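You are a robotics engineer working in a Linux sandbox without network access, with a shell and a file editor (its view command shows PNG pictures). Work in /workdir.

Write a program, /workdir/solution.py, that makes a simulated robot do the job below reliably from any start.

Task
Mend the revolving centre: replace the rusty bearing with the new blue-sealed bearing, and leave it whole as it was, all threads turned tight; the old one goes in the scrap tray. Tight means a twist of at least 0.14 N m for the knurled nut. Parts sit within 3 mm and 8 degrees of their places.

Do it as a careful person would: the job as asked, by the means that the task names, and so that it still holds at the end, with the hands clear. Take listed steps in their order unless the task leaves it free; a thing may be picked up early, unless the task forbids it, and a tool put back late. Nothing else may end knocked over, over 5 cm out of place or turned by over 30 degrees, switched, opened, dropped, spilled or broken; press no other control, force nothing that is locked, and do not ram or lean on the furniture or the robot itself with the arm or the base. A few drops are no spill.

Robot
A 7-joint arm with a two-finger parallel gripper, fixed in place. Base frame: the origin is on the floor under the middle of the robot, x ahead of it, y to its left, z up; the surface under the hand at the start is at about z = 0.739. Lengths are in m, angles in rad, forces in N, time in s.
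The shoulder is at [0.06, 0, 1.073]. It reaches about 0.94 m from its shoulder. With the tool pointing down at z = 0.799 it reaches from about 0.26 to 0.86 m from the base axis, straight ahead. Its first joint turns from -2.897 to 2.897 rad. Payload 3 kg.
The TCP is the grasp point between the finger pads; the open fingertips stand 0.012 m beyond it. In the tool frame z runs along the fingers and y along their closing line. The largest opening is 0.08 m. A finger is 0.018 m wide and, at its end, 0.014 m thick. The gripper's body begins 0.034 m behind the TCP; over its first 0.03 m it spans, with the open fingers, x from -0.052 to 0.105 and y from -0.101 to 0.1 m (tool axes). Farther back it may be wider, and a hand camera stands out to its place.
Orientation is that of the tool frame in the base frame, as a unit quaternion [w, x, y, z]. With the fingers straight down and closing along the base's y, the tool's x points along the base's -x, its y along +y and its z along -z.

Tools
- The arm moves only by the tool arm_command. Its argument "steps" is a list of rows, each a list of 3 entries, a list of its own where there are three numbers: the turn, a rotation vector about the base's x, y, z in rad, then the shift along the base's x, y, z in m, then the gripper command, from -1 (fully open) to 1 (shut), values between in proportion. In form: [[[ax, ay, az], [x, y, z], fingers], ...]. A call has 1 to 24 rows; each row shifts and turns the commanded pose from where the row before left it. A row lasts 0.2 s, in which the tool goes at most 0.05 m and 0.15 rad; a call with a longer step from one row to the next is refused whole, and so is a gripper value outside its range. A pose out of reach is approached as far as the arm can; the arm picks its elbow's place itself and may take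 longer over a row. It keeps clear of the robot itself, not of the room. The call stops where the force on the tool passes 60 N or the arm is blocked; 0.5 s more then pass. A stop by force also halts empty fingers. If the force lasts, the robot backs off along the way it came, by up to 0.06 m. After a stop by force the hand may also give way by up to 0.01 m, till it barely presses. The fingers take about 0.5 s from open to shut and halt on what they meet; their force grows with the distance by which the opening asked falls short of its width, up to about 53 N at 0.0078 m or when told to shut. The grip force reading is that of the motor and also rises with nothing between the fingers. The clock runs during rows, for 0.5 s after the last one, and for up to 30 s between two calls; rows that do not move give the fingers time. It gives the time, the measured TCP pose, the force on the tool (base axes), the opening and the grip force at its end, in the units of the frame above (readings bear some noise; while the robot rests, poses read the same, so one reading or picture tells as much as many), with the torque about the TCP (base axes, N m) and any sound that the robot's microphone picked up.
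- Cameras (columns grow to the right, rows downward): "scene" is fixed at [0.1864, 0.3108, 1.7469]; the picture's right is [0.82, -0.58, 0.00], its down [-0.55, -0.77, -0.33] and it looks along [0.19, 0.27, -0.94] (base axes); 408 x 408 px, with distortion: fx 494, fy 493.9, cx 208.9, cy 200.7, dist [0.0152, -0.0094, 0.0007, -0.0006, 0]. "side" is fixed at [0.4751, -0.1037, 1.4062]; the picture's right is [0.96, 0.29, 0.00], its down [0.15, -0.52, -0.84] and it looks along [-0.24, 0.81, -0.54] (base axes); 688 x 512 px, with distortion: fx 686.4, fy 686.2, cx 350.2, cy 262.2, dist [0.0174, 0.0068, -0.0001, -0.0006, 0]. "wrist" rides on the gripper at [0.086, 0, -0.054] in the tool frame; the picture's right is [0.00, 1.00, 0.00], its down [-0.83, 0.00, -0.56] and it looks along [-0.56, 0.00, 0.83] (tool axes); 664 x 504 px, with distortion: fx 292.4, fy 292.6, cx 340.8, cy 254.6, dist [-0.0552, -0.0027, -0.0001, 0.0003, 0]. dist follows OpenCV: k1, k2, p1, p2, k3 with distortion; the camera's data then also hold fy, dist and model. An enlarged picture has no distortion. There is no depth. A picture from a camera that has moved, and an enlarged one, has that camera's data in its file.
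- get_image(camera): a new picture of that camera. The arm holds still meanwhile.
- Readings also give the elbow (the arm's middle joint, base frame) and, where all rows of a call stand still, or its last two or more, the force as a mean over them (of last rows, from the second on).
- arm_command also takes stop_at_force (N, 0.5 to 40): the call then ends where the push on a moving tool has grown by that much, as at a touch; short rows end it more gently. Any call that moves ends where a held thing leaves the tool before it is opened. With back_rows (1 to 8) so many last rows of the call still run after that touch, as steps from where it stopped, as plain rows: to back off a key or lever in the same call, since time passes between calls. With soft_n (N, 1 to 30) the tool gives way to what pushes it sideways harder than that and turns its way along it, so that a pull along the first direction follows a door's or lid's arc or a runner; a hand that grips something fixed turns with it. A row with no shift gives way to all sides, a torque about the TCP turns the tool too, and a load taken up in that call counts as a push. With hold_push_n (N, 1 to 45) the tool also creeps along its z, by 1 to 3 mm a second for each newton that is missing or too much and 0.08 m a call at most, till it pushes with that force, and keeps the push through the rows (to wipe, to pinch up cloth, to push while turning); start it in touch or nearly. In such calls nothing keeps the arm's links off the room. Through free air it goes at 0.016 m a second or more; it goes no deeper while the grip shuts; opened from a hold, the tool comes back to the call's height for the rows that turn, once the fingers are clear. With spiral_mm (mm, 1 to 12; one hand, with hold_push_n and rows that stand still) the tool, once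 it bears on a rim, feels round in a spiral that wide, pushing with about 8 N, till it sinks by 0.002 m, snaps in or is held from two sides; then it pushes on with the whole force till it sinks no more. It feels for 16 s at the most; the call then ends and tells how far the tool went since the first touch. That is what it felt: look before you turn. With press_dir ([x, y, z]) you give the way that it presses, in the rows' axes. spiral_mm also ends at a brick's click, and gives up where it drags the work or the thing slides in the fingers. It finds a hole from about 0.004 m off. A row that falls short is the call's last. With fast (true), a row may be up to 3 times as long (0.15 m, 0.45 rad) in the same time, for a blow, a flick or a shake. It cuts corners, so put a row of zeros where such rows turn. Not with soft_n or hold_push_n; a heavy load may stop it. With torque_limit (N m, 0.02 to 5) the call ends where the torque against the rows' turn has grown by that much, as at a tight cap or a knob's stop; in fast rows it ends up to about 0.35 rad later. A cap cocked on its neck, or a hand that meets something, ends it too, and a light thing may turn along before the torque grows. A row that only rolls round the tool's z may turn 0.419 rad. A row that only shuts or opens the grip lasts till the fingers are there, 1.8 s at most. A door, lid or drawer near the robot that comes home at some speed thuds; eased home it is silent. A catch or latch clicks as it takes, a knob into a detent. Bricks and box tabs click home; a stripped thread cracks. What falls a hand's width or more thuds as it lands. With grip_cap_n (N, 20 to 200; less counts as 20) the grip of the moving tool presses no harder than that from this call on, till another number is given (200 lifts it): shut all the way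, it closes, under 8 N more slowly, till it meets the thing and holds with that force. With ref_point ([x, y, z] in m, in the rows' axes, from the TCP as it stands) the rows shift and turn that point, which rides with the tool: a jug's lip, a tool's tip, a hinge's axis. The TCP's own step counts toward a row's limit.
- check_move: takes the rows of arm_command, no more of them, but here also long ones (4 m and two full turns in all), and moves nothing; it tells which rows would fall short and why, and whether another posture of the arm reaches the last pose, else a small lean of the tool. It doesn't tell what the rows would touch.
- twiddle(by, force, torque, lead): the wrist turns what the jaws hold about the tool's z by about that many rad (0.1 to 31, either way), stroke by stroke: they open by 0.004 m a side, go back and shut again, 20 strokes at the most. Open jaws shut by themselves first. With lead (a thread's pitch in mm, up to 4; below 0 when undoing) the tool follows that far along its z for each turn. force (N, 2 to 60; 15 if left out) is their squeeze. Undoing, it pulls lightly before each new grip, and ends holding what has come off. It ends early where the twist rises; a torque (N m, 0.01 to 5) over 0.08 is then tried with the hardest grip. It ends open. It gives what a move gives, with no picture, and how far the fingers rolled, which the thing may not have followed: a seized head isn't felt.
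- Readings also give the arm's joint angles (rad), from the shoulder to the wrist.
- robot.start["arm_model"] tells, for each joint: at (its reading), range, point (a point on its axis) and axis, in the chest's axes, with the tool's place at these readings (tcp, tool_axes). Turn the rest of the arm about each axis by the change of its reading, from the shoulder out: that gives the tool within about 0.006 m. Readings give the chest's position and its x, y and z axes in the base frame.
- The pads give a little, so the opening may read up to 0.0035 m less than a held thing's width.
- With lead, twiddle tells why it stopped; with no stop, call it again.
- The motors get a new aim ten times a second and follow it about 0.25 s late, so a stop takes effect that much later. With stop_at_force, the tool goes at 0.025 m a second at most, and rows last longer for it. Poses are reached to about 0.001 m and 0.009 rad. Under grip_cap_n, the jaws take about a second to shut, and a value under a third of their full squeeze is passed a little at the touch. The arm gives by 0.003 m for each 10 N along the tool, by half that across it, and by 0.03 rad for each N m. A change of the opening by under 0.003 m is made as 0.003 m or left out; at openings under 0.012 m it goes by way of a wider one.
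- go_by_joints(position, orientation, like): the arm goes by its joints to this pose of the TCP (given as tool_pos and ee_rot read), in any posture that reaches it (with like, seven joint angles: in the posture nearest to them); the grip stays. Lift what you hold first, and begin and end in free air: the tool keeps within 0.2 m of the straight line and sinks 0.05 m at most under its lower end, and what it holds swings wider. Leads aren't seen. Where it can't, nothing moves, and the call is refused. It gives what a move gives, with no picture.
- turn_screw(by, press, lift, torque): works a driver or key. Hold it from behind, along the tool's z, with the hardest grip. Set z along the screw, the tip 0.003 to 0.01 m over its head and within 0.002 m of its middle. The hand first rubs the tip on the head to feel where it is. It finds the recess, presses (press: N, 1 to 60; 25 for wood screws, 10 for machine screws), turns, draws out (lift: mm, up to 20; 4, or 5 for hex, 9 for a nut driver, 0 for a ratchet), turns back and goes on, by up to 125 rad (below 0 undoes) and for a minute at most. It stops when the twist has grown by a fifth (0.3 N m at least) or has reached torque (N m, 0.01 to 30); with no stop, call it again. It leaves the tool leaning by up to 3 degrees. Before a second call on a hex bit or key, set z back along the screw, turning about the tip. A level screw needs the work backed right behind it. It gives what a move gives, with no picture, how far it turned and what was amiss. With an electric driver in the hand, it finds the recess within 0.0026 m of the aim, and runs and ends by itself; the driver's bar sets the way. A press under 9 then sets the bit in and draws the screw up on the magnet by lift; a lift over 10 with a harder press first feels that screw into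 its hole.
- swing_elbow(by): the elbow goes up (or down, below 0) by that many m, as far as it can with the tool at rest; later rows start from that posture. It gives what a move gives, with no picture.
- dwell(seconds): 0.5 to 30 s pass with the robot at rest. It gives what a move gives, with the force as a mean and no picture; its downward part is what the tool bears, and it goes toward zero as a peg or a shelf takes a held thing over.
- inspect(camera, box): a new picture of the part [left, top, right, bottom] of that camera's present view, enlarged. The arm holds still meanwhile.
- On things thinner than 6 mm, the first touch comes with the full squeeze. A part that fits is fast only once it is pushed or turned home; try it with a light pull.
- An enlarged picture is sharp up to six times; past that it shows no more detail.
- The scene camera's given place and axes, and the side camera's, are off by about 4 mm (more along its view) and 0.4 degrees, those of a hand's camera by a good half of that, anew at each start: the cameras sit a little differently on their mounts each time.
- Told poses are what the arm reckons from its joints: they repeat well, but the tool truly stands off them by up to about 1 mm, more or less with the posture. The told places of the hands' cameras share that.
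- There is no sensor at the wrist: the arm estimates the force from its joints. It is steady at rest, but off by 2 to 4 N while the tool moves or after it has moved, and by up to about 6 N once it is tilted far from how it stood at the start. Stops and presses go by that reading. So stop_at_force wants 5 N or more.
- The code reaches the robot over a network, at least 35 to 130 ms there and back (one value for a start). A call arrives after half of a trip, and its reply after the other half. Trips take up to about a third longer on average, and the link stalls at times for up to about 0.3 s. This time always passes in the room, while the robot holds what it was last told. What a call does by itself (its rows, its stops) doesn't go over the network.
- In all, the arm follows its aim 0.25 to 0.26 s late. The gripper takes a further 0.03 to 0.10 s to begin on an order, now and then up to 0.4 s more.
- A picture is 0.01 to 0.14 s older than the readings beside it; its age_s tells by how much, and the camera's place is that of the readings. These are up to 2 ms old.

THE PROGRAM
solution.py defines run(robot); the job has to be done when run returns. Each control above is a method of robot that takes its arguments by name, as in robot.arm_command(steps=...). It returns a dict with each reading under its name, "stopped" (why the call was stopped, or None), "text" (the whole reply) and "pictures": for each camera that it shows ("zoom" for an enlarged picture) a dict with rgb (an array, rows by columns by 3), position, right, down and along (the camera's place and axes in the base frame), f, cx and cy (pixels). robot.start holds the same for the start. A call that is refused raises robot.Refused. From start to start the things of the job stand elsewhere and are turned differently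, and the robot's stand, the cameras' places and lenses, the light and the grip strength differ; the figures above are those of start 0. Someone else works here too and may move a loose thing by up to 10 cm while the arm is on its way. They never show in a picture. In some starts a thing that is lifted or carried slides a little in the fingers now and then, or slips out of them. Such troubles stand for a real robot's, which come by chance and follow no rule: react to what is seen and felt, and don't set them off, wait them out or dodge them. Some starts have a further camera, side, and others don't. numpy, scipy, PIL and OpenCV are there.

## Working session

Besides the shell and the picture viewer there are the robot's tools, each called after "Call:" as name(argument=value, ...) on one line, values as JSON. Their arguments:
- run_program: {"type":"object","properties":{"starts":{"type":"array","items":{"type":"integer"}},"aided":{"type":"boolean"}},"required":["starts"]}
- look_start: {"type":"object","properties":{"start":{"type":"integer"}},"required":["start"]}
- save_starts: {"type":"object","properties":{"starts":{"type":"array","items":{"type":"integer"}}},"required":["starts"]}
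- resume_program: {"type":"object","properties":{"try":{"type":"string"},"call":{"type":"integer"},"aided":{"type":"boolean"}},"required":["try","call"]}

Start 0 reads:
t: 0.0
tool_pos: [-0.0192, 0.4849, 1.093]
ee_rot: [0.0, 0.0, 1.0, 0.001]
force: [0.0, 0.0, 0.0]
torque: [0.0, 0.0, 0.0]
opening: 0.0799
grasp_force: 0.0
joint angles: [0.634, -0.368, 1.009, 2.211, 0.339, 1.154, 1.47]
elbow: [-0.04, 0.013, 1.3838]
chest position: [0.0001, 0.0, 1.073]
chest axes: [[1.0, 0.0001, 0.0], [-0.0001, 1.0, 0.0], [0.0, 0.0, 1.0]]
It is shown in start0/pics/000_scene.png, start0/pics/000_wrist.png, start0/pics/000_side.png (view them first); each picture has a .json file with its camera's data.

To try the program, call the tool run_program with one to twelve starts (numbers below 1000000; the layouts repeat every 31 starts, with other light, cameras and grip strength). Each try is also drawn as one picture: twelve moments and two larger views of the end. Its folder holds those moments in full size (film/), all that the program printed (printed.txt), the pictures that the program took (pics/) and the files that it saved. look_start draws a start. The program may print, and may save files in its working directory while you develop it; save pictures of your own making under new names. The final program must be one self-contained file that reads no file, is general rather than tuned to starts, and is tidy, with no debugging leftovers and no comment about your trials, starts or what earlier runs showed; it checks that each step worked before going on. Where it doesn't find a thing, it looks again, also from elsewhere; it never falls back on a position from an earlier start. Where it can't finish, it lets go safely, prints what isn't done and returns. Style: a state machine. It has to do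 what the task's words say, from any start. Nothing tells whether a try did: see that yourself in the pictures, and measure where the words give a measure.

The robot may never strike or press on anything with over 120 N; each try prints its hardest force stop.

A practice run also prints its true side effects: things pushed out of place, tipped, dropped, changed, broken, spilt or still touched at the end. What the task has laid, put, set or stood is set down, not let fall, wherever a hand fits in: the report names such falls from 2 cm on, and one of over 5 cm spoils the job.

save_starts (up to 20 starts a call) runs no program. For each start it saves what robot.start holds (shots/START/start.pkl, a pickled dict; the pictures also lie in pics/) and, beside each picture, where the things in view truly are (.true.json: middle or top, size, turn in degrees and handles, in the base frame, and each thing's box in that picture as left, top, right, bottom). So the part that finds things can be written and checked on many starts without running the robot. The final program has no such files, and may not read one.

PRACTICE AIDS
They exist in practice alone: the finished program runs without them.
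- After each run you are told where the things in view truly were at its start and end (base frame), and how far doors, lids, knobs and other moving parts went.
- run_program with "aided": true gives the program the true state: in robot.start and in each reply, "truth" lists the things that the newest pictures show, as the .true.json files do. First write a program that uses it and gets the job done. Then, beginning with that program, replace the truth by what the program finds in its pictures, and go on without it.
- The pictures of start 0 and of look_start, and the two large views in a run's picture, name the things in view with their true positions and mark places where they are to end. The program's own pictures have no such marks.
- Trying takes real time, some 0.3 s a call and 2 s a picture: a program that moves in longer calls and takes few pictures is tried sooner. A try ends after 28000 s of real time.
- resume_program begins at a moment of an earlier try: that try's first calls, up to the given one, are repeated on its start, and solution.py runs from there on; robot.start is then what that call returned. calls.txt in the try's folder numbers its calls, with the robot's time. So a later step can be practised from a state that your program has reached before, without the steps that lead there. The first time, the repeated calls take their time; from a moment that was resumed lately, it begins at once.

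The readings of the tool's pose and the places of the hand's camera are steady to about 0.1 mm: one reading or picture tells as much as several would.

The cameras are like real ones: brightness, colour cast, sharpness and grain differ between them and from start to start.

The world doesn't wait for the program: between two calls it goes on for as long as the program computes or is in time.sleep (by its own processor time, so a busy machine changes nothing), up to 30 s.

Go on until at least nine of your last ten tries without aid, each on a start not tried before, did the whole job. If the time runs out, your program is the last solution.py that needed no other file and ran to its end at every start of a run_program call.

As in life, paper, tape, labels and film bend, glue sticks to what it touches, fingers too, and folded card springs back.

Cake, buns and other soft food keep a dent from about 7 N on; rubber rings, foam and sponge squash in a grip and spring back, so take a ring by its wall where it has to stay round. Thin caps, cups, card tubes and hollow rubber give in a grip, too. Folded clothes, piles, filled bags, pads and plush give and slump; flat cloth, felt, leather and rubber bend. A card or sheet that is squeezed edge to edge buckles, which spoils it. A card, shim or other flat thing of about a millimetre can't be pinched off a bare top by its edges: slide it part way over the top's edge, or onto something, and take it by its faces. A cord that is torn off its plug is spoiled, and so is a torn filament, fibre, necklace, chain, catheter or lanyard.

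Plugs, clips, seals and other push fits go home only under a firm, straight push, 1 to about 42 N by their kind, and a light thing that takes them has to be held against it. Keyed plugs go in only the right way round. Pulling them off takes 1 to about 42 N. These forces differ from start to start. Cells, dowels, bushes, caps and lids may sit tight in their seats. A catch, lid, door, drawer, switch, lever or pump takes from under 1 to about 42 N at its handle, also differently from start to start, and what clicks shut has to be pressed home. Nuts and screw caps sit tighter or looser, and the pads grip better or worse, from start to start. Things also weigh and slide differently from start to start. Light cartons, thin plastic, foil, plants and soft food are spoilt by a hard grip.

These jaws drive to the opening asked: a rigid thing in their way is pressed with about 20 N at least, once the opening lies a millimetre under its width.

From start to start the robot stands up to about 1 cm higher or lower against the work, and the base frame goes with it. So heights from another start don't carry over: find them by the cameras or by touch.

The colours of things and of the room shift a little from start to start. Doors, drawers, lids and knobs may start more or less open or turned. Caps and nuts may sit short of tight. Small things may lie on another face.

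```bash
cd /workdir && ls -laR . | head -50 && cat start0/pics/*.json; nproc; free -g; python3 -c "import cv2, scipy, numpy; print(cv2.__version__, scipy.__version__, numpy.__version__)"
```

```text
.:
total 16
drwxr-xr-x  4 agent agent 4096 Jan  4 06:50 .
drwxr-xr-x 22 root  root  4096 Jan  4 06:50 ..
drwxr-xr-x  2 agent agent 4096 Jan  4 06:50 pics
drwxr-xr-x  3 agent agent 4096 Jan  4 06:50 start0

./pics:
total 8
drwxr-xr-x 2 agent agent 4096 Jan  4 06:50 .
drwxr-xr-x 4 agent agent 4096 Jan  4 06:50 ..

./start0:
total 12
drwxr-xr-x 3 agent agent 4096 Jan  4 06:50 .
drwxr-xr-x 4 agent agent 4096 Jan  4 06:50 ..
drwxr-xr-x 2 agent agent 4096 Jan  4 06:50 pics

./start0/pics:
total 1192
drwxr-xr-x 2 agent agent   4096 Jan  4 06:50 .
drwxr-xr-x 3 agent agent   4096 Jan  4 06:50 ..
-rw-r--r-- 1 agent agent    276 Jan  1  1970 000_scene.json
-rw-r--r-- 1 agent agent 184394 Jan  1  1970 000_scene.png
-rw-r--r-- 1 agent agent    276 Jan  1  1970 000_side.json
-rw-r--r-- 1 agent agent 545853 Jan  1  1970 000_side.png
-rw-r--r-- 1 agent agent    275 Jan  1  1970 000_wrist.json
-rw-r--r-- 1 agent agent 459293 Jan  1  1970 000_wrist.png
{"position": [0.1864, 0.3108, 1.7469], "right": [0.8158, -0.5784, 0.0], "down": [-0.5454, -0.7692, -0.333], "along": [0.1926, 0.2716, -0.9429], "f": 494.0, "cx": 208.9, "cy": 200.7, "fy": 493.9, "dist": [0.0152, -0.0094, 0.0007, -0.0006, 0], "model": "radial", "age_s": 0.084}{"position": [0.4751, -0.1037, 1.4062], "right": [0.9578, 0.2876, 0.0], "down": [0.1549, -0.5158, -0.8426], "along": [-0.2423, 0.807, -0.5386], "f": 686.4, "cx": 350.2, "cy": 262.2, "fy": 686.2, "dist": [0.0174, 0.0068, -0.0001, -0.0006, 0], "model": "radial", "age_s": 0.106}{"position": [-0.1048, 0.485, 1.1482], "right": [-0.0016, 1.0, 0.0025], "down": [0.8282, -0.0001, 0.5605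], "along": [0.5605, 0.003, -0.8282], "f": 292.4, "cx": 340.8, "cy": 254.6, "fy": 292.6, "dist": [-0.0552, -0.0027, -0.0001, 0.0003, 0], "model": "radial", "age_s": 0.041}2
               total        used        free      shared  buff/cache   available
Mem:               3           0           3           0           0           3
Swap:              0           0           0
4.12.0 1.16.1 2.3.5
```

View /workdir/start0/pics/000_scene.png

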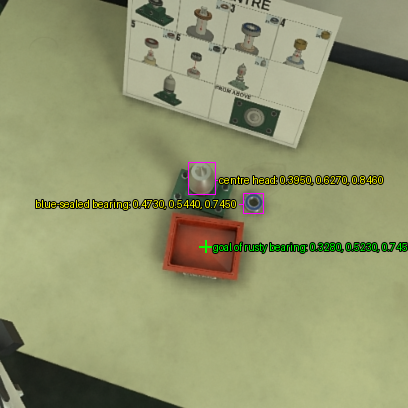

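View /workdir/start0/pics/000_wrist.png

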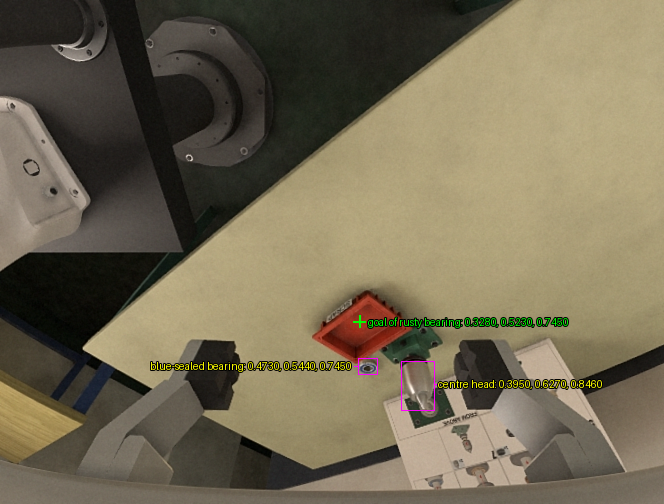

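View /workdir/start0/pics/000_side.png

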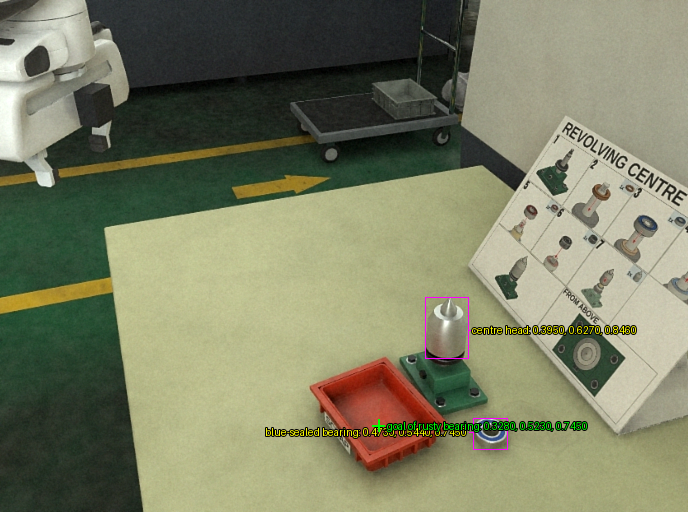

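Call:
save_starts(starts=[0,1,2,3,4,5,6,7,8,9,10,11,12,13,14,15,16,17,18,19])

```text
shots/0: start.pkl, pics/000_scene.true.json, pics/000_wrist.true.json, pics/000_side.true.json
shots/1: start.pkl, pics/000_scene.true.json, pics/000_wrist.true.json, pics/000_side.true.json
shots/2: start.pkl, pics/000_scene.true.json, pics/000_wrist.true.json, pics/000_side.true.json
shots/3: start.pkl, pics/000_scene.true.json, pics/000_wrist.true.json, pics/000_side.true.json
shots/4: start.pkl, pics/000_scene.true.json, pics/000_wrist.true.json, pics/000_side.true.json
shots/5: start.pkl, pics/000_scene.true.json, pics/000_wrist.true.json, pics/000_side.true.json
shots/6: start.pkl, pics/000_scene.true.json, pics/000_wrist.true.json, pics/000_side.true.json
shots/7: start.pkl, pics/000_scene.true.json, pics/000_wrist.true.json, pics/000_side.true.json
shots/8: start.pkl, pics/000_scene.true.json, pics/000_wrist.true.json, pics/000_side.true.json
shots/9: start.pkl, pics/000_scene.true.json, pics/000_wrist.true.json, pics/000_side.true.json
shots/10: start.pkl, pics/000_scene.true.json, pics/000_wrist.true.json, pics/000_side.true.json
shots/11: start.pkl, pics/000_scene.true.json, pics/000_wrist.true.json, pics/000_side.true.json
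shots/12: start.pkl, pics/000_scene.true.json, pics/000_wrist.true.json, pics/000_side.true.json
shots/13: start.pkl, pics/000_scene.true.json, pics/000_wrist.true.json, pics/000_side.true.json
shots/14: start.pkl, pics/000_scene.true.json, pics/000_wrist.true.json, pics/000_side.true.json
shots/15: start.pkl, pics/000_scene.true.json, pics/000_wrist.true.json, pics/000_side.true.json
shots/16: start.pkl, pics/000_scene.true.json, pics/000_wrist.true.json, pics/000_side.true.json
shots/17: start.pkl, pics/000_scene.true.json, pics/000_wrist.true.json, pics/000_side.true.json
shots/18: start.pkl, pics/000_scene.true.json, pics/000_wrist.true.json, pics/000_side.true.json
shots/19: start.pkl, pics/000_scene.true.json, pics/000_wrist.true.json, pics/000_side.true.json
```

```bash
cd /workdir && ls . shots shots/0 shots/0/* pics | head -100
```

```text
shots/0/start.pkl

.:
pics
shots
start0

pics:

shots:
0
1
10
11
12
13
14
15
16
17
18
19
2
3
4
5
6
7
8
9

shots/0:
pics
start.pkl

shots/0/pics:
000_scene.json
000_scene.png
000_scene.true.json
000_side.json
000_side.png
000_side.true.json
000_wrist.json
000_wrist.png
000_wrist.true.json
```

```bash
cd /workdir && cat shots/0/pics/*.true.json; echo; python3 -c "
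import pickle
d=pickle.load(open('shots/0/start.pkl','rb'))
for k,v in d.items():
    if k=='pictures':
        for c,p in v.items(): print(c,{a:(b if a!='rgb' else b.shape) for a,b in p.items()})
    else: print(k,v)
"
```

```text
{"time_s": 0.0, "things": [{"name": "blue-sealed bearing", "centre": [0.473, 0.544, 0.745], "size": [0.042, 0.042, 0.012], "yaw": 137.0, "tilt": 0, "foot_top_z": [0.739, 0.751], "box": [243, 193, 263, 213]}, {"name": "centre head", "centre": [0.395, 0.627, 0.846], "size": [0.054, 0.054, 0.081], "yaw": -53.0, "tilt": 0, "foot_top_z": [0.806, 0.886], "box": [188, 162, 215, 194]}, {"name": "scrap", "top": [0.328, 0.523, 0.745], "size": [0.126, 0.096], "yaw": -44.0}]}{"time_s": 0.0, "things": [{"name": "blue-sealed bearing", "centre": [0.473, 0.544, 0.745], "size": [0.042, 0.042, 0.012], "yaw": 137.0, "tilt": 0, "foot_top_z": [0.739, 0.751], "box": [473, 418, 507, 449]}, {"name": "centre head", "centre": [0.395, 0.627, 0.846], "size": [0.054, 0.054, 0.081], "yaw": -53.0, "tilt": 0, "foot_top_z": [0.806, 0.886], "box": [425, 297, 468, 358]}, {"name": "scrap", "top": [0.328, 0.523, 0.745], "size": [0.126, 0.096], "yaw": -44.0}]}{"time_s": 0.0, "things": [{"name": "blue-sealed bearing", "centre": [0.473, 0.544, 0.745], "size": [0.042, 0.042, 0.012], "yaw": 137.0, "tilt": 0, "foot_top_z": [0.739, 0.751], "box": [358, 358, 377, 374]}, {"name": "centre head", "centre": [0.395, 0.627, 0.846], "size": [0.054, 0.054, 0.081], "yaw": -53.0, "tilt": 0, "foot_top_z": [0.806, 0.886], "box": [401, 361, 434, 410]}, {"name": "scrap", "top": [0.328, 0.523, 0.745], "size": [0.126, 0.096], "yaw": -44.0}]}
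stopped None
text t: 0.0
tool_pos: [-0.0192, 0.4849, 1.093]
ee_rot: [0.0, 0.0, 1.0, 0.001]
force: [0.0, 0.0, 0.0]
torque: [0.0, 0.0, 0.0]
opening: 0.0799
grasp_force: 0.0
joint angles: [0.634, -0.368, 1.009, 2.211, 0.339, 1.154, 1.47]
elbow: [-0.04, 0.013, 1.3838]
chest position: [0.0001, 0.0, 1.073]
chest axes: [[1.0, 0.0001, 0.0], [-0.0001, 1.0, 0.0], [0.0, 0.0, 1.0]]
t 0.0
tool_pos [-0.0192, 0.4849, 1.093]
ee_rot [0.0, 0.0, 1.0, 0.001]
force [0.0, 0.0, 0.0]
torque [0.0, 0.0, 0.0]
opening 0.0799
grasp_force 0.0
joint angles [0.634, -0.368, 1.009, 2.211, 0.339, 1.154, 1.47]
elbow [-0.04, 0.013, 1.3838]
chest position [0.0001, 0.0, 1.073]
chest axes [[1.0, 0.0001, 0.0], [-0.0001, 1.0, 0.0], [0.0, 0.0, 1.0]]
scene {'position': array([0.1864, 0.3108, 1.7469]), 'right': array([ 0.8158, -0.5784,  0.    ]), 'down': array([-0.5454, -0.7692, -0.333 ]), 'along': array([ 0.1926,  0.2716, -0.9429]), 'f': 494.0, 'cx': 208.9, 'cy': 200.7, 'fy': 493.9, 'dist': array([ 0.0152, -0.0094,  0.0007, -0.0006,  0.    ]), 'model': 'radial', 'age_s': 0.084, 'rgb': (408, 408, 3)}
wrist {'position': array([-0.1048,  0.485 ,  1.1482]), 'right': array([-0.0016,  1.    ,  0.0025]), 'down': array([ 8.282e-01, -1.000e-04,  5.605e-01]), 'along': array([ 0.5605,  0.003 , -0.8282]), 'f': 292.4, 'cx': 340.8, 'cy': 254.6, 'fy': 292.6, 'dist': array([-0.0552, -0.0027, -0.0001,  0.0003,  0.    ]), 'model': 'radial', 'age_s': 0.041, 'rgb': (504, 664, 3)}
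side {'position': array([ 0.4751, -0.1037,  1.4062]), 'right': array([0.9578, 0.2876, 0.    ]), 'down': array([ 0.1549, -0.5158, -0.8426]), 'along': array([-0.2423,  0.807 , -0.5386]), 'f': 686.4, 'cx': 350.2, 'cy': 262.2, 'fy': 686.2, 'dist': array([ 0.0174,  0.0068, -0.0001, -0.0006,  0.    ]), 'model': 'radial', 'age_s': 0.106, 'rgb': (512, 688, 3)}
arm_model {'at': [0.63355, -0.36757, 1.0088, 2.21081, 0.33859, 1.15366, 1.46904], 'range': [[-2.86234, 2.86234], [-1.72788, 1.72788], [-2.86234, 2.86234], [0.10472, 3.03687], [-2.86234, 2.86234], [-0.57596, 3.12414], [-3.64774, 2.07694]], 'point': [[0.06, 0.0, 0.0], [0.06, 0.0, 0.0], [-0.0315, -0.0672, 0.2949], [-0.0398, 0.0133, 0.3107], [-0.0283, 0.3969, 0.2269], [-0.0283, 0.3969, 0.2269], [-0.0194, 0.4846, 0.12]], 'axis': [[0.0, 0.0, 1.0], [-0.592, 0.806, 0.0], [-0.2896, -0.2127, 0.9332], [-0.9519, -0.038, -0.3041], [0.0926, 0.9102, -0.4037], [-0.9949, 0.1011, -0.0003], [0.0005, 0.0016, -1.0]], 'slides': [False, False, False, False, False, False, False], 'tcp': [-0.0194, 0.4848, 0.02], 'tool_axes': [[-1.0, -0.0005, -0.0005], [-0.0005, 1.0, 0.0016], [0.0005, 0.0016, -1.0]]}
```

Call:
save_starts(starts=[20,21,22,23,24,25,26,27,28,29,30,31,32,33,34,35,36,37,38,39])

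```text
shots/20: start.pkl, pics/000_scene.true.json, pics/000_wrist.true.json, pics/000_side.true.json
shots/21: start.pkl, pics/000_scene.true.json, pics/000_wrist.true.json, pics/000_side.true.json
shots/22: start.pkl, pics/000_scene.true.json, pics/000_wrist.true.json, pics/000_side.true.json
shots/23: start.pkl, pics/000_scene.true.json, pics/000_wrist.true.json, pics/000_side.true.json
shots/24: start.pkl, pics/000_scene.true.json, pics/000_wrist.true.json, pics/000_side.true.json
shots/25: start.pkl, pics/000_scene.true.json, pics/000_wrist.true.json, pics/000_side.true.json
shots/26: start.pkl, pics/000_scene.true.json, pics/000_wrist.true.json, pics/000_side.true.json
shots/27: start.pkl, pics/000_scene.true.json, pics/000_wrist.true.json, pics/000_side.true.json
shots/28: start.pkl, pics/000_scene.true.json, pics/000_wrist.true.json, pics/000_side.true.json
shots/29: start.pkl, pics/000_scene.true.json, pics/000_wrist.true.json, pics/000_side.true.json
shots/30: start.pkl, pics/000_scene.true.json, pics/000_wrist.true.json, pics/000_side.true.json
shots/31: start.pkl, pics/000_scene.true.json, pics/000_wrist.true.json, pics/000_side.true.json
shots/32: start.pkl, pics/000_scene.true.json, pics/000_wrist.true.json, pics/000_side.true.json
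shots/33: start.pkl, pics/000_scene.true.json, pics/000_wrist.true.json, pics/000_side.true.json
shots/34: start.pkl, pics/000_scene.true.json, pics/000_wrist.true.json, pics/000_side.true.json
shots/35: start.pkl, pics/000_scene.true.json, pics/000_wrist.true.json, pics/000_side.true.json
shots/36: start.pkl, pics/000_scene.true.json, pics/000_wrist.true.json, pics/000_side.true.json
shots/37: start.pkl, pics/000_scene.true.json, pics/000_wrist.true.json, pics/000_side.true.json
shots/38: start.pkl, pics/000_scene.true.json, pics/000_wrist.true.json, pics/000_side.true.json
shots/39: start.pkl, pics/000_scene.true.json, pics/000_wrist.true.json, pics/000_side.true.json
```

```bash
cd /workdir && python3 -c "
import pickle, json, glob, numpy as np, cv2
ims=[];imw=[];imd=[]
for s in range(40):
    d=pickle.load(open(f'shots/{s}/start.pkl','rb'))
    T={}
    for f in glob.glob(f'shots/{s}/pics/*.true.json'):
        for t in json.load(open(f))['things']: T[t['name']]=t
    print(s, d['tool_pos'], d['ee_rot'], list(d['pictures']), d['pictures']['scene']['position'], d['pictures']['scene']['rgb'].shape,d['pictures']['scene']['f'], d['pictures']['wrist']['f'])
    for n,t in T.items(): print('    ',n,t.get('centre',t.get('top')),t['size'],t['yaw'],t.get('tilt'),t.get('foot_top_z'))
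    ims.append(cv2.resize(d['pictures']['scene']['rgb'],(408,408)))
rows=[np.hstack(ims[i*4:i*4+4]) for i in range(4)]
cv2.imwrite('m_scene1.png',np.vstack(rows)[:,:,::-1])
rows=[np.hstack(ims[i*4:i*4+4]) for i in range(4,8)]
cv2.imwrite('m_scene2.png',np.vstack(rows)[:,:,::-1])
"
```

```text
0 [-0.0192, 0.4849, 1.093] [0.0, 0.0, 1.0, 0.001] ['scene', 'wrist', 'side'] [0.1864 0.3108 1.7469] (408, 408, 3) 494.0 292.4
     blue-sealed bearing [0.473, 0.544, 0.745] [0.042, 0.042, 0.012] 137.0 0 [0.739, 0.751]
     centre head [0.395, 0.627, 0.846] [0.054, 0.054, 0.081] -53.0 0 [0.806, 0.886]
     scrap [0.328, 0.523, 0.745] [0.126, 0.096] -44.0 None None
1 [0.1106, 0.5115, 1.0792] [0.0, 0.0, 1.0, 0.0] ['scene', 'wrist', 'side'] [0.3747 0.236  1.7475] (408, 408, 3) 550.6 292.4
     blue-sealed bearing [0.606, 0.3, 0.75] [0.042, 0.042, 0.012] 157.0 0 [0.744, 0.756]
     centre head [0.507, 0.579, 0.851] [0.054, 0.054, 0.081] -56.0 0 [0.811, 0.891]
     scrap [0.588, 0.463, 0.75] [0.126, 0.096] 20.0 None None
2 [0.3701, 0.0568, 1.1681] [0.0, 0.0, 1.0, 0.0] ['scene', 'wrist', 'side'] [0.3557 0.1268 1.7938] (408, 408, 3) 550.6 292.4
     blue-sealed bearing [0.499, 0.701, 0.745] [0.042, 0.042, 0.012] -61.0 0 [0.739, 0.751]
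     centre head [0.486, 0.581, 0.847] [0.054, 0.054, 0.081] -56.0 0 [0.806, 0.887]
     scrap [0.688, 0.356, 0.745] [0.126, 0.096] -56.0 None None
3 [0.4632, 0.0347, 1.0897] [0.0, -0.001, 1.0, 0.0] ['scene', 'wrist', 'side'] [0.487  0.0635 2.1255] (408, 408, 3) 550.6 292.4
     blue-sealed bearing [0.393, -0.476, 0.74] [0.042, 0.042, 0.012] -43.0 0 [0.734, 0.746]
     centre head [0.625, -0.358, 0.842] [0.054, 0.054, 0.081] -140.0 0 [0.801, 0.882]
     scrap [0.458, -0.332, 0.74] [0.126, 0.096] -103.0 None None
4 [0.4217, 0.1252, 1.1365] [0.001, 0.001, 1.0, 0.0] ['scene', 'wrist', 'side'] [0.2575 0.5886 1.8597] (408, 408, 3) 471.8 292.4
     blue-sealed bearing [0.475, 0.527, 0.756] [0.042, 0.042, 0.012] -157.0 0 [0.75, 0.762]
     centre head [0.422, 0.692, 0.857] [0.054, 0.054, 0.081] -54.0 0 [0.817, 0.898]
     scrap [0.631, 0.474, 0.756] [0.126, 0.096] -54.0 None None
5 [0.4853, 0.2033, 1.0746] [0.0, 0.0, 1.0, 0.0] ['scene', 'wrist', 'side'] [0.0775 0.4249 1.8422] (408, 408, 3) 541.3 292.4
     blue-sealed bearing [0.36, 0.683, 0.743] [0.042, 0.042, 0.012] -170.0 0 [0.737, 0.749]
     centre head [0.234, 0.767, 0.845] [0.054, 0.054, 0.081] -40.0 0 [0.804, 0.885]
     scrap [0.489, 0.605, 0.743] [0.126, 0.096] -40.0 None None
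6 [0.3395, 0.2386, 1.1388] [0.0, 0.0, 1.0, 0.0] ['scene', 'wrist', 'side'] [0.1897 0.2941 1.771 ] (408, 408, 3) 497.5 292.4
     blue-sealed bearing [0.507, 0.679, 0.745] [0.042, 0.042, 0.012] 47.0 0 [0.739, 0.751]
     centre head [0.367, 0.689, 0.846] [0.054, 0.054, 0.081] -49.0 0 [0.806, 0.886]
     scrap [0.309, 0.554, 0.745] [0.126, 0.096] -118.0 None None
7 [0.2876, 0.3911, 1.1468] [0.0, 0.0, 1.0, 0.0] ['scene', 'wrist', 'side'] [0.2327 0.2283 1.7368] (408, 408, 3) 459.2 292.4
     blue-sealed bearing [0.647, 0.337, 0.752] [0.042, 0.042, 0.012] 20.0 0 [0.746, 0.758]
     centre head [0.598, 0.447, 0.853] [0.054, 0.054, 0.081] -76.0 0 [0.813, 0.893]
     scrap [0.482, 0.325, 0.752] [0.126, 0.096] -16.0 None None
     scrap tray [0.482, 0.325, 0.763] [0.134, 0.104, 0.035] -16.0 0 [0.746, 0.781]
8 [0.163, 0.4469, 1.1492] [-0.001, 0.0, 1.0, 0.0] ['scene', 'wrist', 'side'] [0.0353 0.3208 2.1046] (408, 408, 3) 550.6 292.4
     blue-sealed bearing [0.424, 0.691, 0.739] [0.042, 0.042, 0.012] -31.0 0 [0.733, 0.745]
     centre head [0.335, 0.677, 0.841] [0.054, 0.054, 0.081] -32.0 0 [0.8, 0.881]
     scrap [0.609, 0.55, 0.739] [0.126, 0.096] -32.0 None None
9 [0.167, 0.4922, 1.1419] [0.0, 0.0, 1.0, 0.0] ['scene', 'wrist', 'side'] [0.3506 0.2357 1.7209] (408, 408, 3) 488.2 292.4
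     blue-sealed bearing [0.483, 0.502, 0.751] [0.042, 0.042, 0.012] -134.0 0 [0.745, 0.757]
     centre head [0.452, 0.606, 0.852] [0.054, 0.054, 0.081] -54.0 0 [0.812, 0.893]
     scrap [0.553, 0.366, 0.751] [0.126, 0.096] 155.0 None None
10 [0.3989, 0.0963, 1.132] [0.0, -0.001, 1.0, 0.0] ['scene', 'wrist', 'side'] [0.2837 0.3075 1.8066] (408, 408, 3) 550.6 292.4
     blue-sealed bearing [0.418, 0.422, 0.737] [0.042, 0.042, 0.012] -34.0 0 [0.731, 0.743]
     centre head [0.454, 0.663, 0.839] [0.054, 0.054, 0.081] -60.0 0 [0.798, 0.879]
     scrap [0.562, 0.508, 0.737] [0.126, 0.096] 102.0 None None
11 [0.1703, 0.3412, 1.1075] [0.0, 0.0, 1.0, 0.0] ['scene', 'wrist', 'side'] [0.1843 0.3832 1.8231] (408, 408, 3) 504.8 292.4
     blue-sealed bearing [0.499, 0.538, 0.749] [0.042, 0.042, 0.012] 89.0 0 [0.743, 0.755]
     centre head [0.417, 0.608, 0.85] [0.054, 0.054, 0.081] -53.0 0 [0.81, 0.891]
     scrap [0.631, 0.394, 0.749] [0.126, 0.096] -53.0 None None
12 [0.1227, 0.3606, 1.1024] [-0.001, 0.0, 1.0, 0.001] ['scene', 'wrist', 'side'] [0.1865 0.3697 1.7781] (408, 408, 3) 550.6 292.4
     blue-sealed bearing [0.255, 0.653, 0.743] [0.042, 0.042, 0.012] -156.0 0 [0.737, 0.749]
     centre head [0.251, 0.762, 0.844] [0.054, 0.054, 0.081] -35.0 0 [0.804, 0.884]
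     scrap [0.52, 0.622, 0.743] [0.126, 0.096] -35.0 None None
13 [-0.1671, 0.345, 1.1235] [0.0, 0.0, 1.0, 0.001] ['scene', 'wrist', 'side'] [-0.0608  0.3063  1.7715] (408, 408, 3) 471.1 292.4
     blue-sealed bearing [0.215, 0.596, 0.742] [0.042, 0.042, 0.012] 13.0 0 [0.736, 0.748]
     centre head [0.054, 0.706, 0.843] [0.054, 0.054, 0.081] -8.0 0 [0.803, 0.884]
     scrap [0.357, 0.706, 0.742] [0.126, 0.096] -8.0 None None
14 [0.401, 0.087, 1.1237] [0.0, -0.001, 1.0, 0.0] ['scene', 'wrist', 'side'] [0.3181 0.2561 1.7904] (408, 408, 3) 550.6 292.4
     blue-sealed bearing [0.42, 0.348, 0.755] [0.042, 0.042, 0.012] 2.0 0 [0.749, 0.761]
     centre head [0.463, 0.552, 0.857] [0.054, 0.054, 0.081] -59.0 0 [0.816, 0.897]
     scrap [0.651, 0.315, 0.755] [0.126, 0.096] -59.0 None None
15 [0.3781, 0.2727, 1.0882] [0.0, 0.0, 1.0, 0.0] ['scene', 'wrist', 'side'] [0.1976 0.4649 1.7585] (408, 408, 3) 550.6 292.4
     blue-sealed bearing [0.215, 0.564, 0.748] [0.042, 0.042, 0.012] -161.0 0 [0.742, 0.754]
     centre head [0.329, 0.716, 0.849] [0.054, 0.054, 0.081] -48.0 0 [0.809, 0.889]
     scrap [0.473, 0.611, 0.748] [0.126, 0.096] 94.0 None None
16 [0.397, -0.2786, 1.0866] [0.0, 0.001, 1.0, 0.001] ['scene', 'wrist', 'side'] [0.5685 0.0106 1.7734] (408, 408, 3) 484.2 292.4
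     blue-sealed bearing [0.717, -0.011, 0.752] [0.042, 0.042, 0.012] 106.0 0 [0.746, 0.758]
     centre head [0.725, 0.174, 0.853] [0.054, 0.054, 0.081] -102.0 0 [0.813, 0.893]
     scrap [0.702, -0.128, 0.752] [0.126, 0.096] -102.0 None None
17 [-0.0374, 0.4212, 1.1028] [0.0, 0.001, 1.0, -0.001] ['scene', 'wrist', 'side'] [0.2019 0.3474 1.7609] (408, 408, 3) 535.4 292.4
     blue-sealed bearing [0.139, 0.841, 0.739] [0.042, 0.042, 0.012] -137.0 0 [0.733, 0.745]
     centre head [0.107, 0.774, 0.84] [0.054, 0.054, 0.081] -32.0 0 [0.8, 0.88]
     scrap [0.383, 0.65, 0.739] [0.126, 0.096] -32.0 None None
18 [0.4319, -0.0311, 1.0727] [0.001, 0.003, 1.0, 0.003] ['scene', 'wrist', 'side'] [0.2637 0.1655 1.7688] (408, 408, 3) 537.3 292.4
     blue-sealed bearing [0.675, 0.303, 0.738] [0.042, 0.042, 0.012] 143.0 0 [0.732, 0.744]
     centre head [0.615, 0.485, 0.839] [0.054, 0.054, 0.081] -77.0 0 [0.799, 0.88]
     scrap [0.53, 0.273, 0.738] [0.126, 0.096] -21.0 None None
19 [0.3619, 0.4271, 1.0638] [0.0, 0.0, 1.0, 0.0] ['scene', 'wrist', 'side'] [0.1716 0.4906 1.7507] (408, 408, 3) 549.5 292.4
     blue-sealed bearing [0.245, 0.684, 0.745] [0.042, 0.042, 0.012] 8.0 0 [0.739, 0.751]
     centre head [0.18, 0.756, 0.846] [0.054, 0.054, 0.081] -34.0 0 [0.806, 0.887]
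     scrap [0.376, 0.638, 0.745] [0.126, 0.096] 102.0 None None
     scrap tray [0.376, 0.638, 0.756] [0.134, 0.104, 0.035] 102.0 0 [0.739, 0.774]
20 [-0.0698, 0.48, 1.1317] [-0.001, 0.0, 1.0, 0.0] ['scene', 'wrist', 'side'] [0.1718 0.329  1.8057] (408, 408, 3) 550.6 292.4
     blue-sealed bearing [0.346, 0.624, 0.752] [0.042, 0.042, 0.012] 69.0 0 [0.746, 0.758]
     centre head [0.321, 0.753, 0.853] [0.054, 0.054, 0.081] -41.0 0 [0.813, 0.893]
     scrap [0.574, 0.587, 0.752] [0.126, 0.096] -41.0 None None
21 [0.3871, 0.1379, 1.072] [0.001, 0.0, 1.0, 0.0] ['scene', 'wrist', 'side'] [0.1274 0.311  1.793 ] (408, 408, 3) 550.6 292.4
     blue-sealed bearing [0.419, 0.67, 0.742] [0.042, 0.042, 0.012] -98.0 0 [0.736, 0.748]
     centre head [0.301, 0.757, 0.843] [0.054, 0.054, 0.081] -44.0 0 [0.803, 0.883]
     scrap [0.545, 0.577, 0.742] [0.126, 0.096] -44.0 None None
22 [0.3989, 0.1108, 1.1375] [0.0, 0.001, 1.0, 0.0] ['scene', 'wrist', 'side'] [0.3546 0.3054 1.7207] (408, 408, 3) 550.6 292.4
     blue-sealed bearing [0.556, 0.32, 0.75] [0.042, 0.042, 0.012] -159.0 0 [0.744, 0.756]
     centre head [0.587, 0.49, 0.851] [0.054, 0.054, 0.081] -78.0 0 [0.811, 0.892]
     scrap [0.664, 0.322, 0.75] [0.126, 0.096] -81.0 None None
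23 [0.3167, 0.4615, 1.0978] [0.0, 0.0, 1.0, 0.0] ['scene', 'wrist', 'side'] [0.0888 0.4829 1.727 ] (408, 408, 3) 550.6 292.4
     blue-sealed bearing [0.207, 0.521, 0.753] [0.042, 0.042, 0.012] 163.0 0 [0.747, 0.759]
     centre head [0.233, 0.732, 0.855] [0.054, 0.054, 0.081] -32.0 0 [0.814, 0.895]
     scrap [0.39, 0.698, 0.753] [0.126, 0.096] 41.0 None None
     scrap tray [0.39, 0.698, 0.765] [0.134, 0.104, 0.035] 41.0 0 [0.747, 0.782]
24 [0.4807, 0.2231, 1.1646] [0.0, 0.0, 1.0, -0.001] ['scene', 'wrist', 'side'] [0.2567 0.2849 1.7092] (408, 408, 3) 550.6 292.4
     blue-sealed bearing [0.43, 0.44, 0.739] [0.042, 0.042, 0.012] 108.0 0 [0.733, 0.745]
     centre head [0.432, 0.606, 0.84] [0.054, 0.054, 0.081] -55.0 0 [0.8, 0.88]
     scrap [0.639, 0.385, 0.739] [0.126, 0.096] -55.0 None None
25 [0.4014, 0.0869, 1.0895] [0.0, 0.0, 1.0, 0.0] ['scene', 'wrist', 'side'] [0.189  0.2013 1.7822] (408, 408, 3) 550.6 292.4
     blue-sealed bearing [0.384, 0.597, 0.738] [0.042, 0.042, 0.012] -61.0 0 [0.732, 0.744]
     centre head [0.295, 0.662, 0.84] [0.054, 0.054, 0.081] -38.0 0 [0.799, 0.88]
     scrap [0.556, 0.51, 0.738] [0.126, 0.096] -38.0 None None
26 [0.0927, 0.5204, 1.1392] [0.0, 0.0, 1.0, 0.0] ['scene', 'wrist', 'side'] [0.2053 0.503  1.7142] (408, 408, 3) 550.6 292.4
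     blue-sealed bearing [0.348, 0.759, 0.741] [0.042, 0.042, 0.012] 49.0 0 [0.735, 0.747]
     centre head [0.155, 0.794, 0.842] [0.054, 0.054, 0.081] -34.0 0 [0.802, 0.883]
     scrap [0.425, 0.657, 0.741] [0.126, 0.096] -34.0 None None
27 [0.4241, 0.0586, 1.11] [0.0, 0.0, 1.0, 0.0] ['scene', 'wrist', 'side'] [0.2717 0.3046 1.7379] (408, 408, 3) 413.7 292.4
     blue-sealed bearing [0.597, 0.336, 0.75] [0.042, 0.042, 0.012] -170.0 0 [0.744, 0.756]
     centre head [0.579, 0.547, 0.852] [0.054, 0.054, 0.081] -42.0 0 [0.811, 0.892]
     scrap [0.705, 0.309, 0.75] [0.126, 0.096] 50.0 None None
28 [0.1688, 0.3563, 1.0825] [0.0, 0.0, 1.0, 0.0] ['scene', 'wrist', 'side'] [0.2455 0.0953 1.7536] (408, 408, 3) 550.6 292.4
     blue-sealed bearing [0.534, 0.397, 0.739] [0.042, 0.042, 0.012] 17.0 0 [0.733, 0.745]
     centre head [0.578, 0.491, 0.84] [0.054, 0.054, 0.081] -77.0 0 [0.8, 0.881]
     scrap [0.684, 0.208, 0.739] [0.126, 0.096] -77.0 None None
29 [0.2348, 0.4349, 1.0723] [0.0, 0.001, 1.0, 0.0] ['scene', 'wrist', 'side'] [0.4545 0.3212 1.8384] (408, 408, 3) 492.8 292.4
     blue-sealed bearing [0.558, 0.378, 0.744] [0.042, 0.042, 0.012] 123.0 0 [0.738, 0.75]
     centre head [0.686, 0.419, 0.846] [0.054, 0.054, 0.081] -79.0 0 [0.805, 0.886]
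     scrap [0.78, 0.131, 0.744] [0.126, 0.096] -79.0 None None
30 [-0.0304, 0.4509, 1.1216] [0.0, 0.0, 1.0, 0.0] ['scene', 'wrist', 'side'] [0.3246 0.3607 1.7707] (408, 408, 3) 550.6 292.4
     blue-sealed bearing [0.41, 0.586, 0.741] [0.042, 0.042, 0.012] 0.0 0 [0.735, 0.747]
     centre head [0.387, 0.699, 0.842] [0.054, 0.054, 0.081] -42.0 0 [0.802, 0.882]
     scrap [0.52, 0.649, 0.741] [0.126, 0.096] -40.0 None None
31 [0.3426, 0.2786, 1.1335] [0.0, 0.001, 1.0, 0.001] ['scene', 'wrist', 'side'] [0.1573 0.299  1.7477] (408, 408, 3) 503.1 292.4
     blue-sealed bearing [0.473, 0.544, 0.745] [0.042, 0.042, 0.012] 137.0 0 [0.739, 0.751]
     centre head [0.395, 0.627, 0.846] [0.054, 0.054, 0.081] -53.0 0 [0.806, 0.886]
     scrap [0.328, 0.523, 0.745] [0.126, 0.096] -44.0 None None
32 [0.0607, 0.4514, 1.0818] [0.0, 0.001, 1.0, 0.0] ['scene', 'wrist', 'side'] [0.2848 0.1638 1.7477] (408, 408, 3) 550.6 292.4
     blue-sealed bearing [0.606, 0.299, 0.75] [0.042, 0.042, 0.012] 157.0 0 [0.744, 0.756]
     centre head [0.508, 0.579, 0.851] [0.054, 0.054, 0.081] -56.0 0 [0.811, 0.891]
     scrap [0.588, 0.463, 0.75] [0.126, 0.096] 20.0 None None
33 [0.3508, 0.3354, 1.0944] [0.0, 0.0, 1.0, 0.0] ['scene', 'wrist', 'side'] [0.3512 0.4074 1.7892] (408, 408, 3) 448.4 292.4
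     blue-sealed bearing [0.499, 0.702, 0.745] [0.042, 0.042, 0.012] -61.0 0 [0.739, 0.751]
     centre head [0.486, 0.581, 0.847] [0.054, 0.054, 0.081] -56.0 0 [0.806, 0.887]
     scrap [0.688, 0.356, 0.745] [0.126, 0.096] -56.0 None None
34 [0.3424, -0.2255, 1.1215] [0.0, 0.001, 1.0, 0.0] ['scene', 'wrist', 'side'] [ 0.5791 -0.1522  1.8065] (408, 408, 3) 517.0 292.4
     blue-sealed bearing [0.393, -0.476, 0.74] [0.042, 0.042, 0.012] -43.0 0 [0.734, 0.746]
     centre head [0.625, -0.358, 0.842] [0.054, 0.054, 0.081] -140.0 0 [0.801, 0.882]
     scrap [0.458, -0.332, 0.74] [0.126, 0.096] -103.0 None None
     scrap tray [0.458, -0.332, 0.752] [0.134, 0.104, 0.035] -103.0 0 [0.734, 0.769]
35 [0.294, 0.3782, 1.131] [-0.001, 0.001, 1.0, -0.002] ['scene', 'wrist', 'side'] [0.0044 0.5032 2.1034] (408, 408, 3) 550.6 292.4
     blue-sealed bearing [0.475, 0.527, 0.756] [0.042, 0.042, 0.012] -157.0 0 [0.75, 0.762]
     centre head [0.422, 0.692, 0.857] [0.054, 0.054, 0.081] -54.0 0 [0.817, 0.898]
     scrap [0.631, 0.474, 0.756] [0.126, 0.096] -54.0 None None
36 [0.176, 0.4958, 1.1687] [0.0, 0.0, 1.0, 0.0] ['scene', 'wrist', 'side'] [0.0718 0.4895 1.7768] (408, 408, 3) 492.4 292.4
     blue-sealed bearing [0.36, 0.683, 0.743] [0.042, 0.042, 0.012] -170.0 0 [0.737, 0.749]
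     centre head [0.234, 0.767, 0.845] [0.054, 0.054, 0.081] -40.0 0 [0.804, 0.885]
     scrap [0.489, 0.605, 0.743] [0.126, 0.096] -40.0 None None
37 [0.3591, 0.1983, 1.1376] [0.0, 0.0, 1.0, 0.0] ['scene', 'wrist', 'side'] [0.2794 0.3719 1.821 ] (408, 408, 3) 490.0 292.4
     blue-sealed bearing [0.507, 0.679, 0.745] [0.042, 0.042, 0.012] 47.0 0 [0.739, 0.751]
     centre head [0.367, 0.689, 0.846] [0.054, 0.054, 0.081] -49.0 0 [0.806, 0.886]
     scrap [0.309, 0.554, 0.745] [0.126, 0.096] -118.0 None None
38 [0.3817, 0.0901, 1.1738] [0.0, 0.0, 1.0, 0.0] ['scene', 'wrist', 'side'] [0.2237 0.3408 1.7955] (408, 408, 3) 483.1 292.4
     blue-sealed bearing [0.647, 0.337, 0.752] [0.042, 0.042, 0.012] 20.0 0 [0.746, 0.758]
     centre head [0.598, 0.447, 0.853] [0.054, 0.054, 0.081] -76.0 0 [0.813, 0.893]
     scrap [0.482, 0.325, 0.752] [0.126, 0.096] -16.0 None None
39 [0.3284, 0.4533, 1.0913] [0.0, 0.0, 1.0, 0.0] ['scene', 'wrist', 'side'] [0.1925 0.4177 1.7787] (408, 408, 3) 466.0 292.4
     blue-sealed bearing [0.424, 0.691, 0.739] [0.042, 0.042, 0.012] -31.0 0 [0.733, 0.745]
     centre head [0.335, 0.677, 0.841] [0.054, 0.054, 0.081] -32.0 0 [0.8, 0.881]
     scrap [0.609, 0.55, 0.739] [0.126, 0.096] -32.0 None None
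```

View /workdir/m_scene1.png

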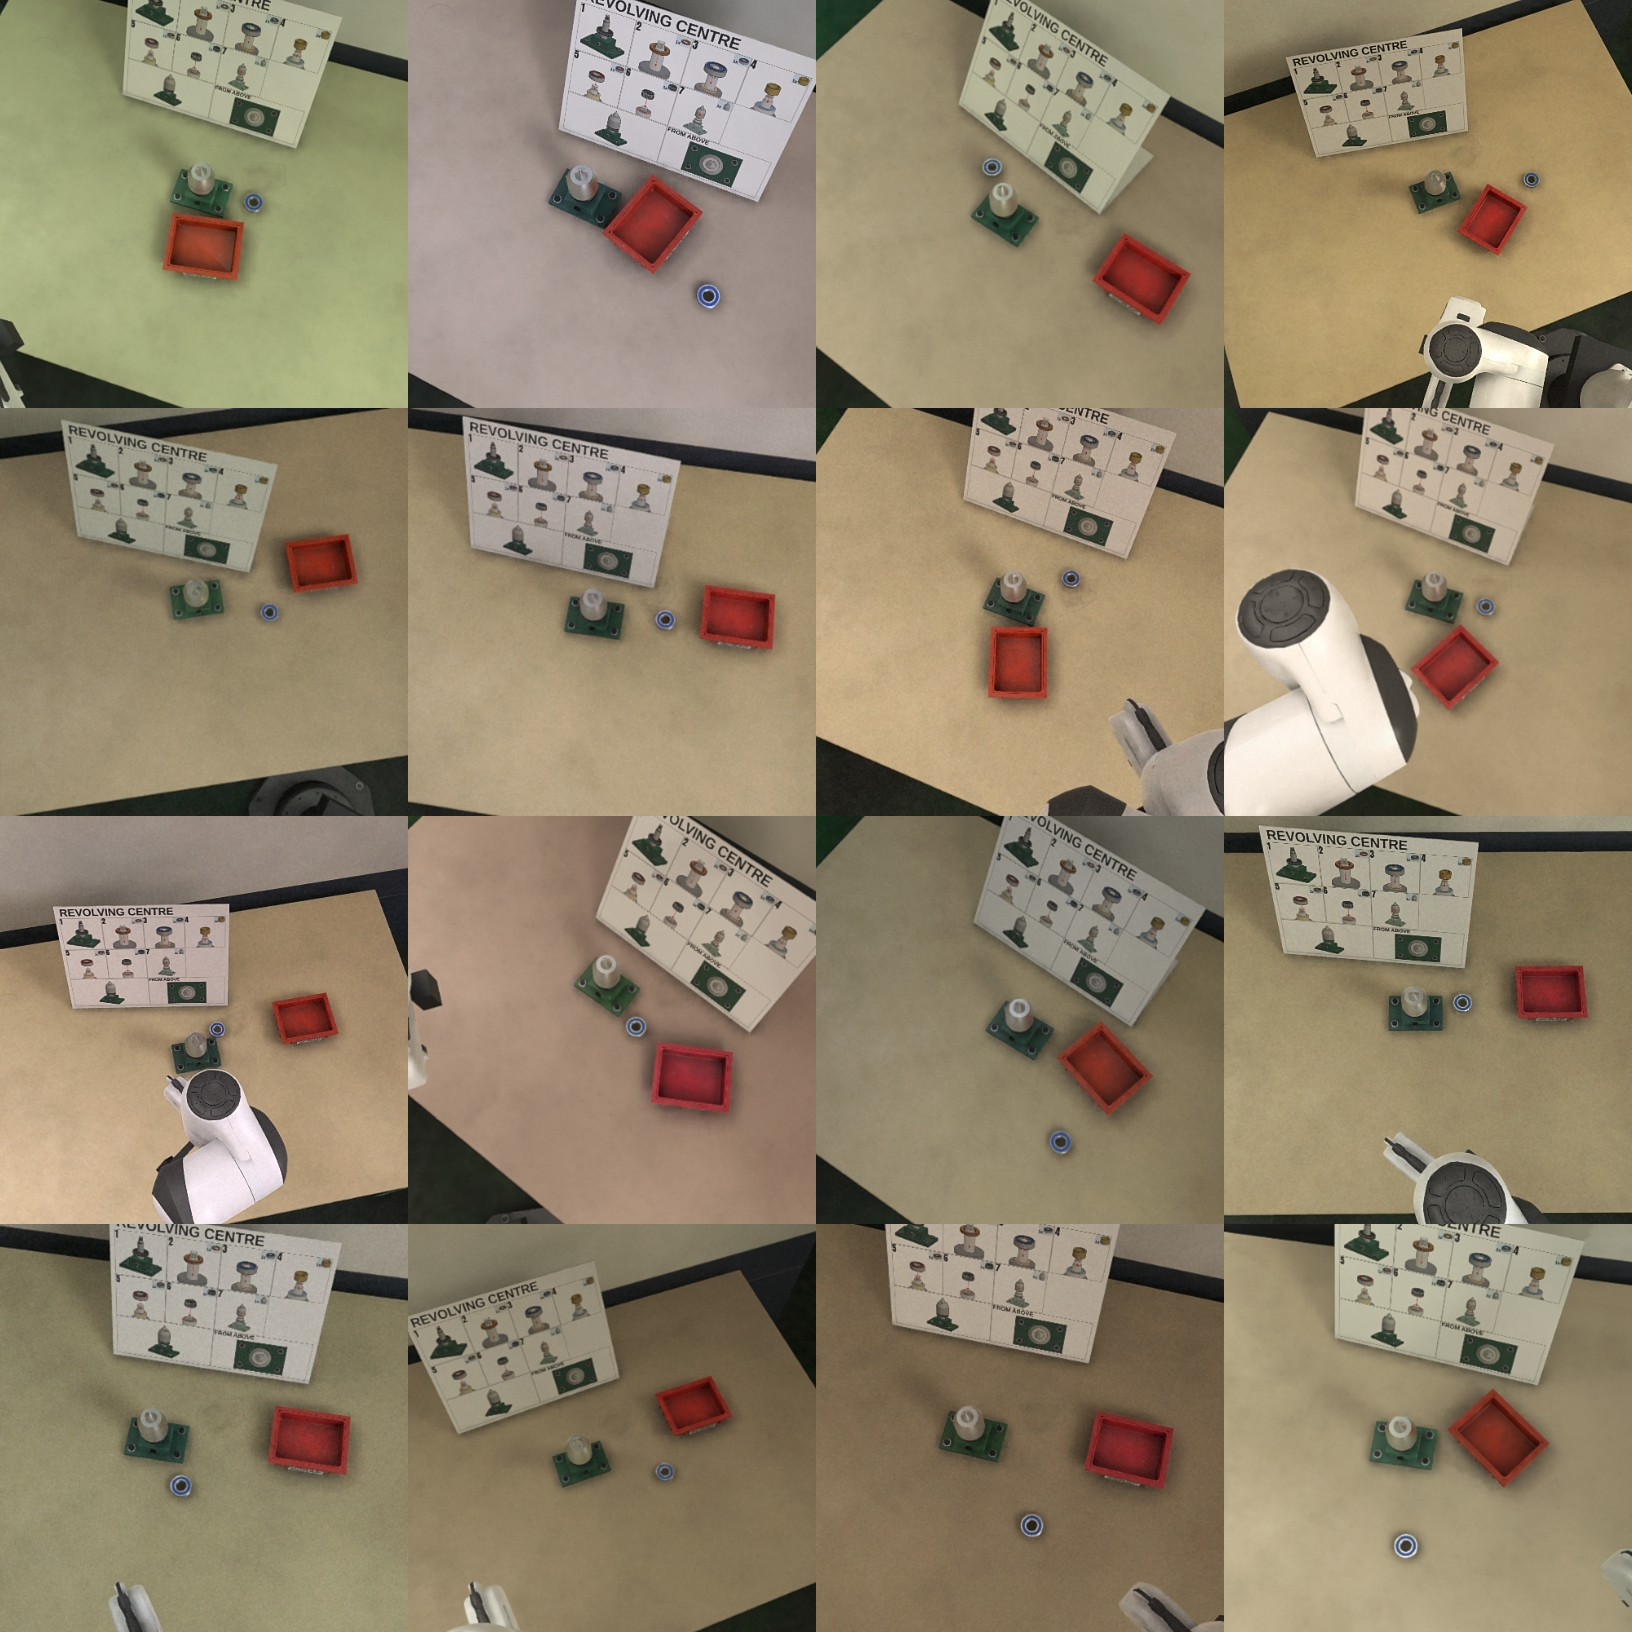

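```bash
cd /workdir && cat > solution.py <<'EOF'
import cv2, numpy as np
def run(robot):
    print({k:v for k,v in robot.start.items() if k not in('pictures','arm_model','text')})
    for i,(cam,box) in enumerate([('scene',[140,0,408,210]),('scene',[150,0,290,100]),('scene',[260,30,408,130]),('scene',[150,50,300,160]),('scene',[260,90,400,200]),('scene',[130,150,230,240]),('scene',[275,275,325,325])]):
        r=robot.inspect(camera=cam,box=box)
        p=r['pictures']['zoom']
        print(r['text'],{k:(v if k!='rgb' else v.shape) for k,v in p.items()}, r.keys())
        cv2.imwrite(f'z{i}.png',p['rgb'][:,:,::-1])
EOF
```

```text
(no output)
```

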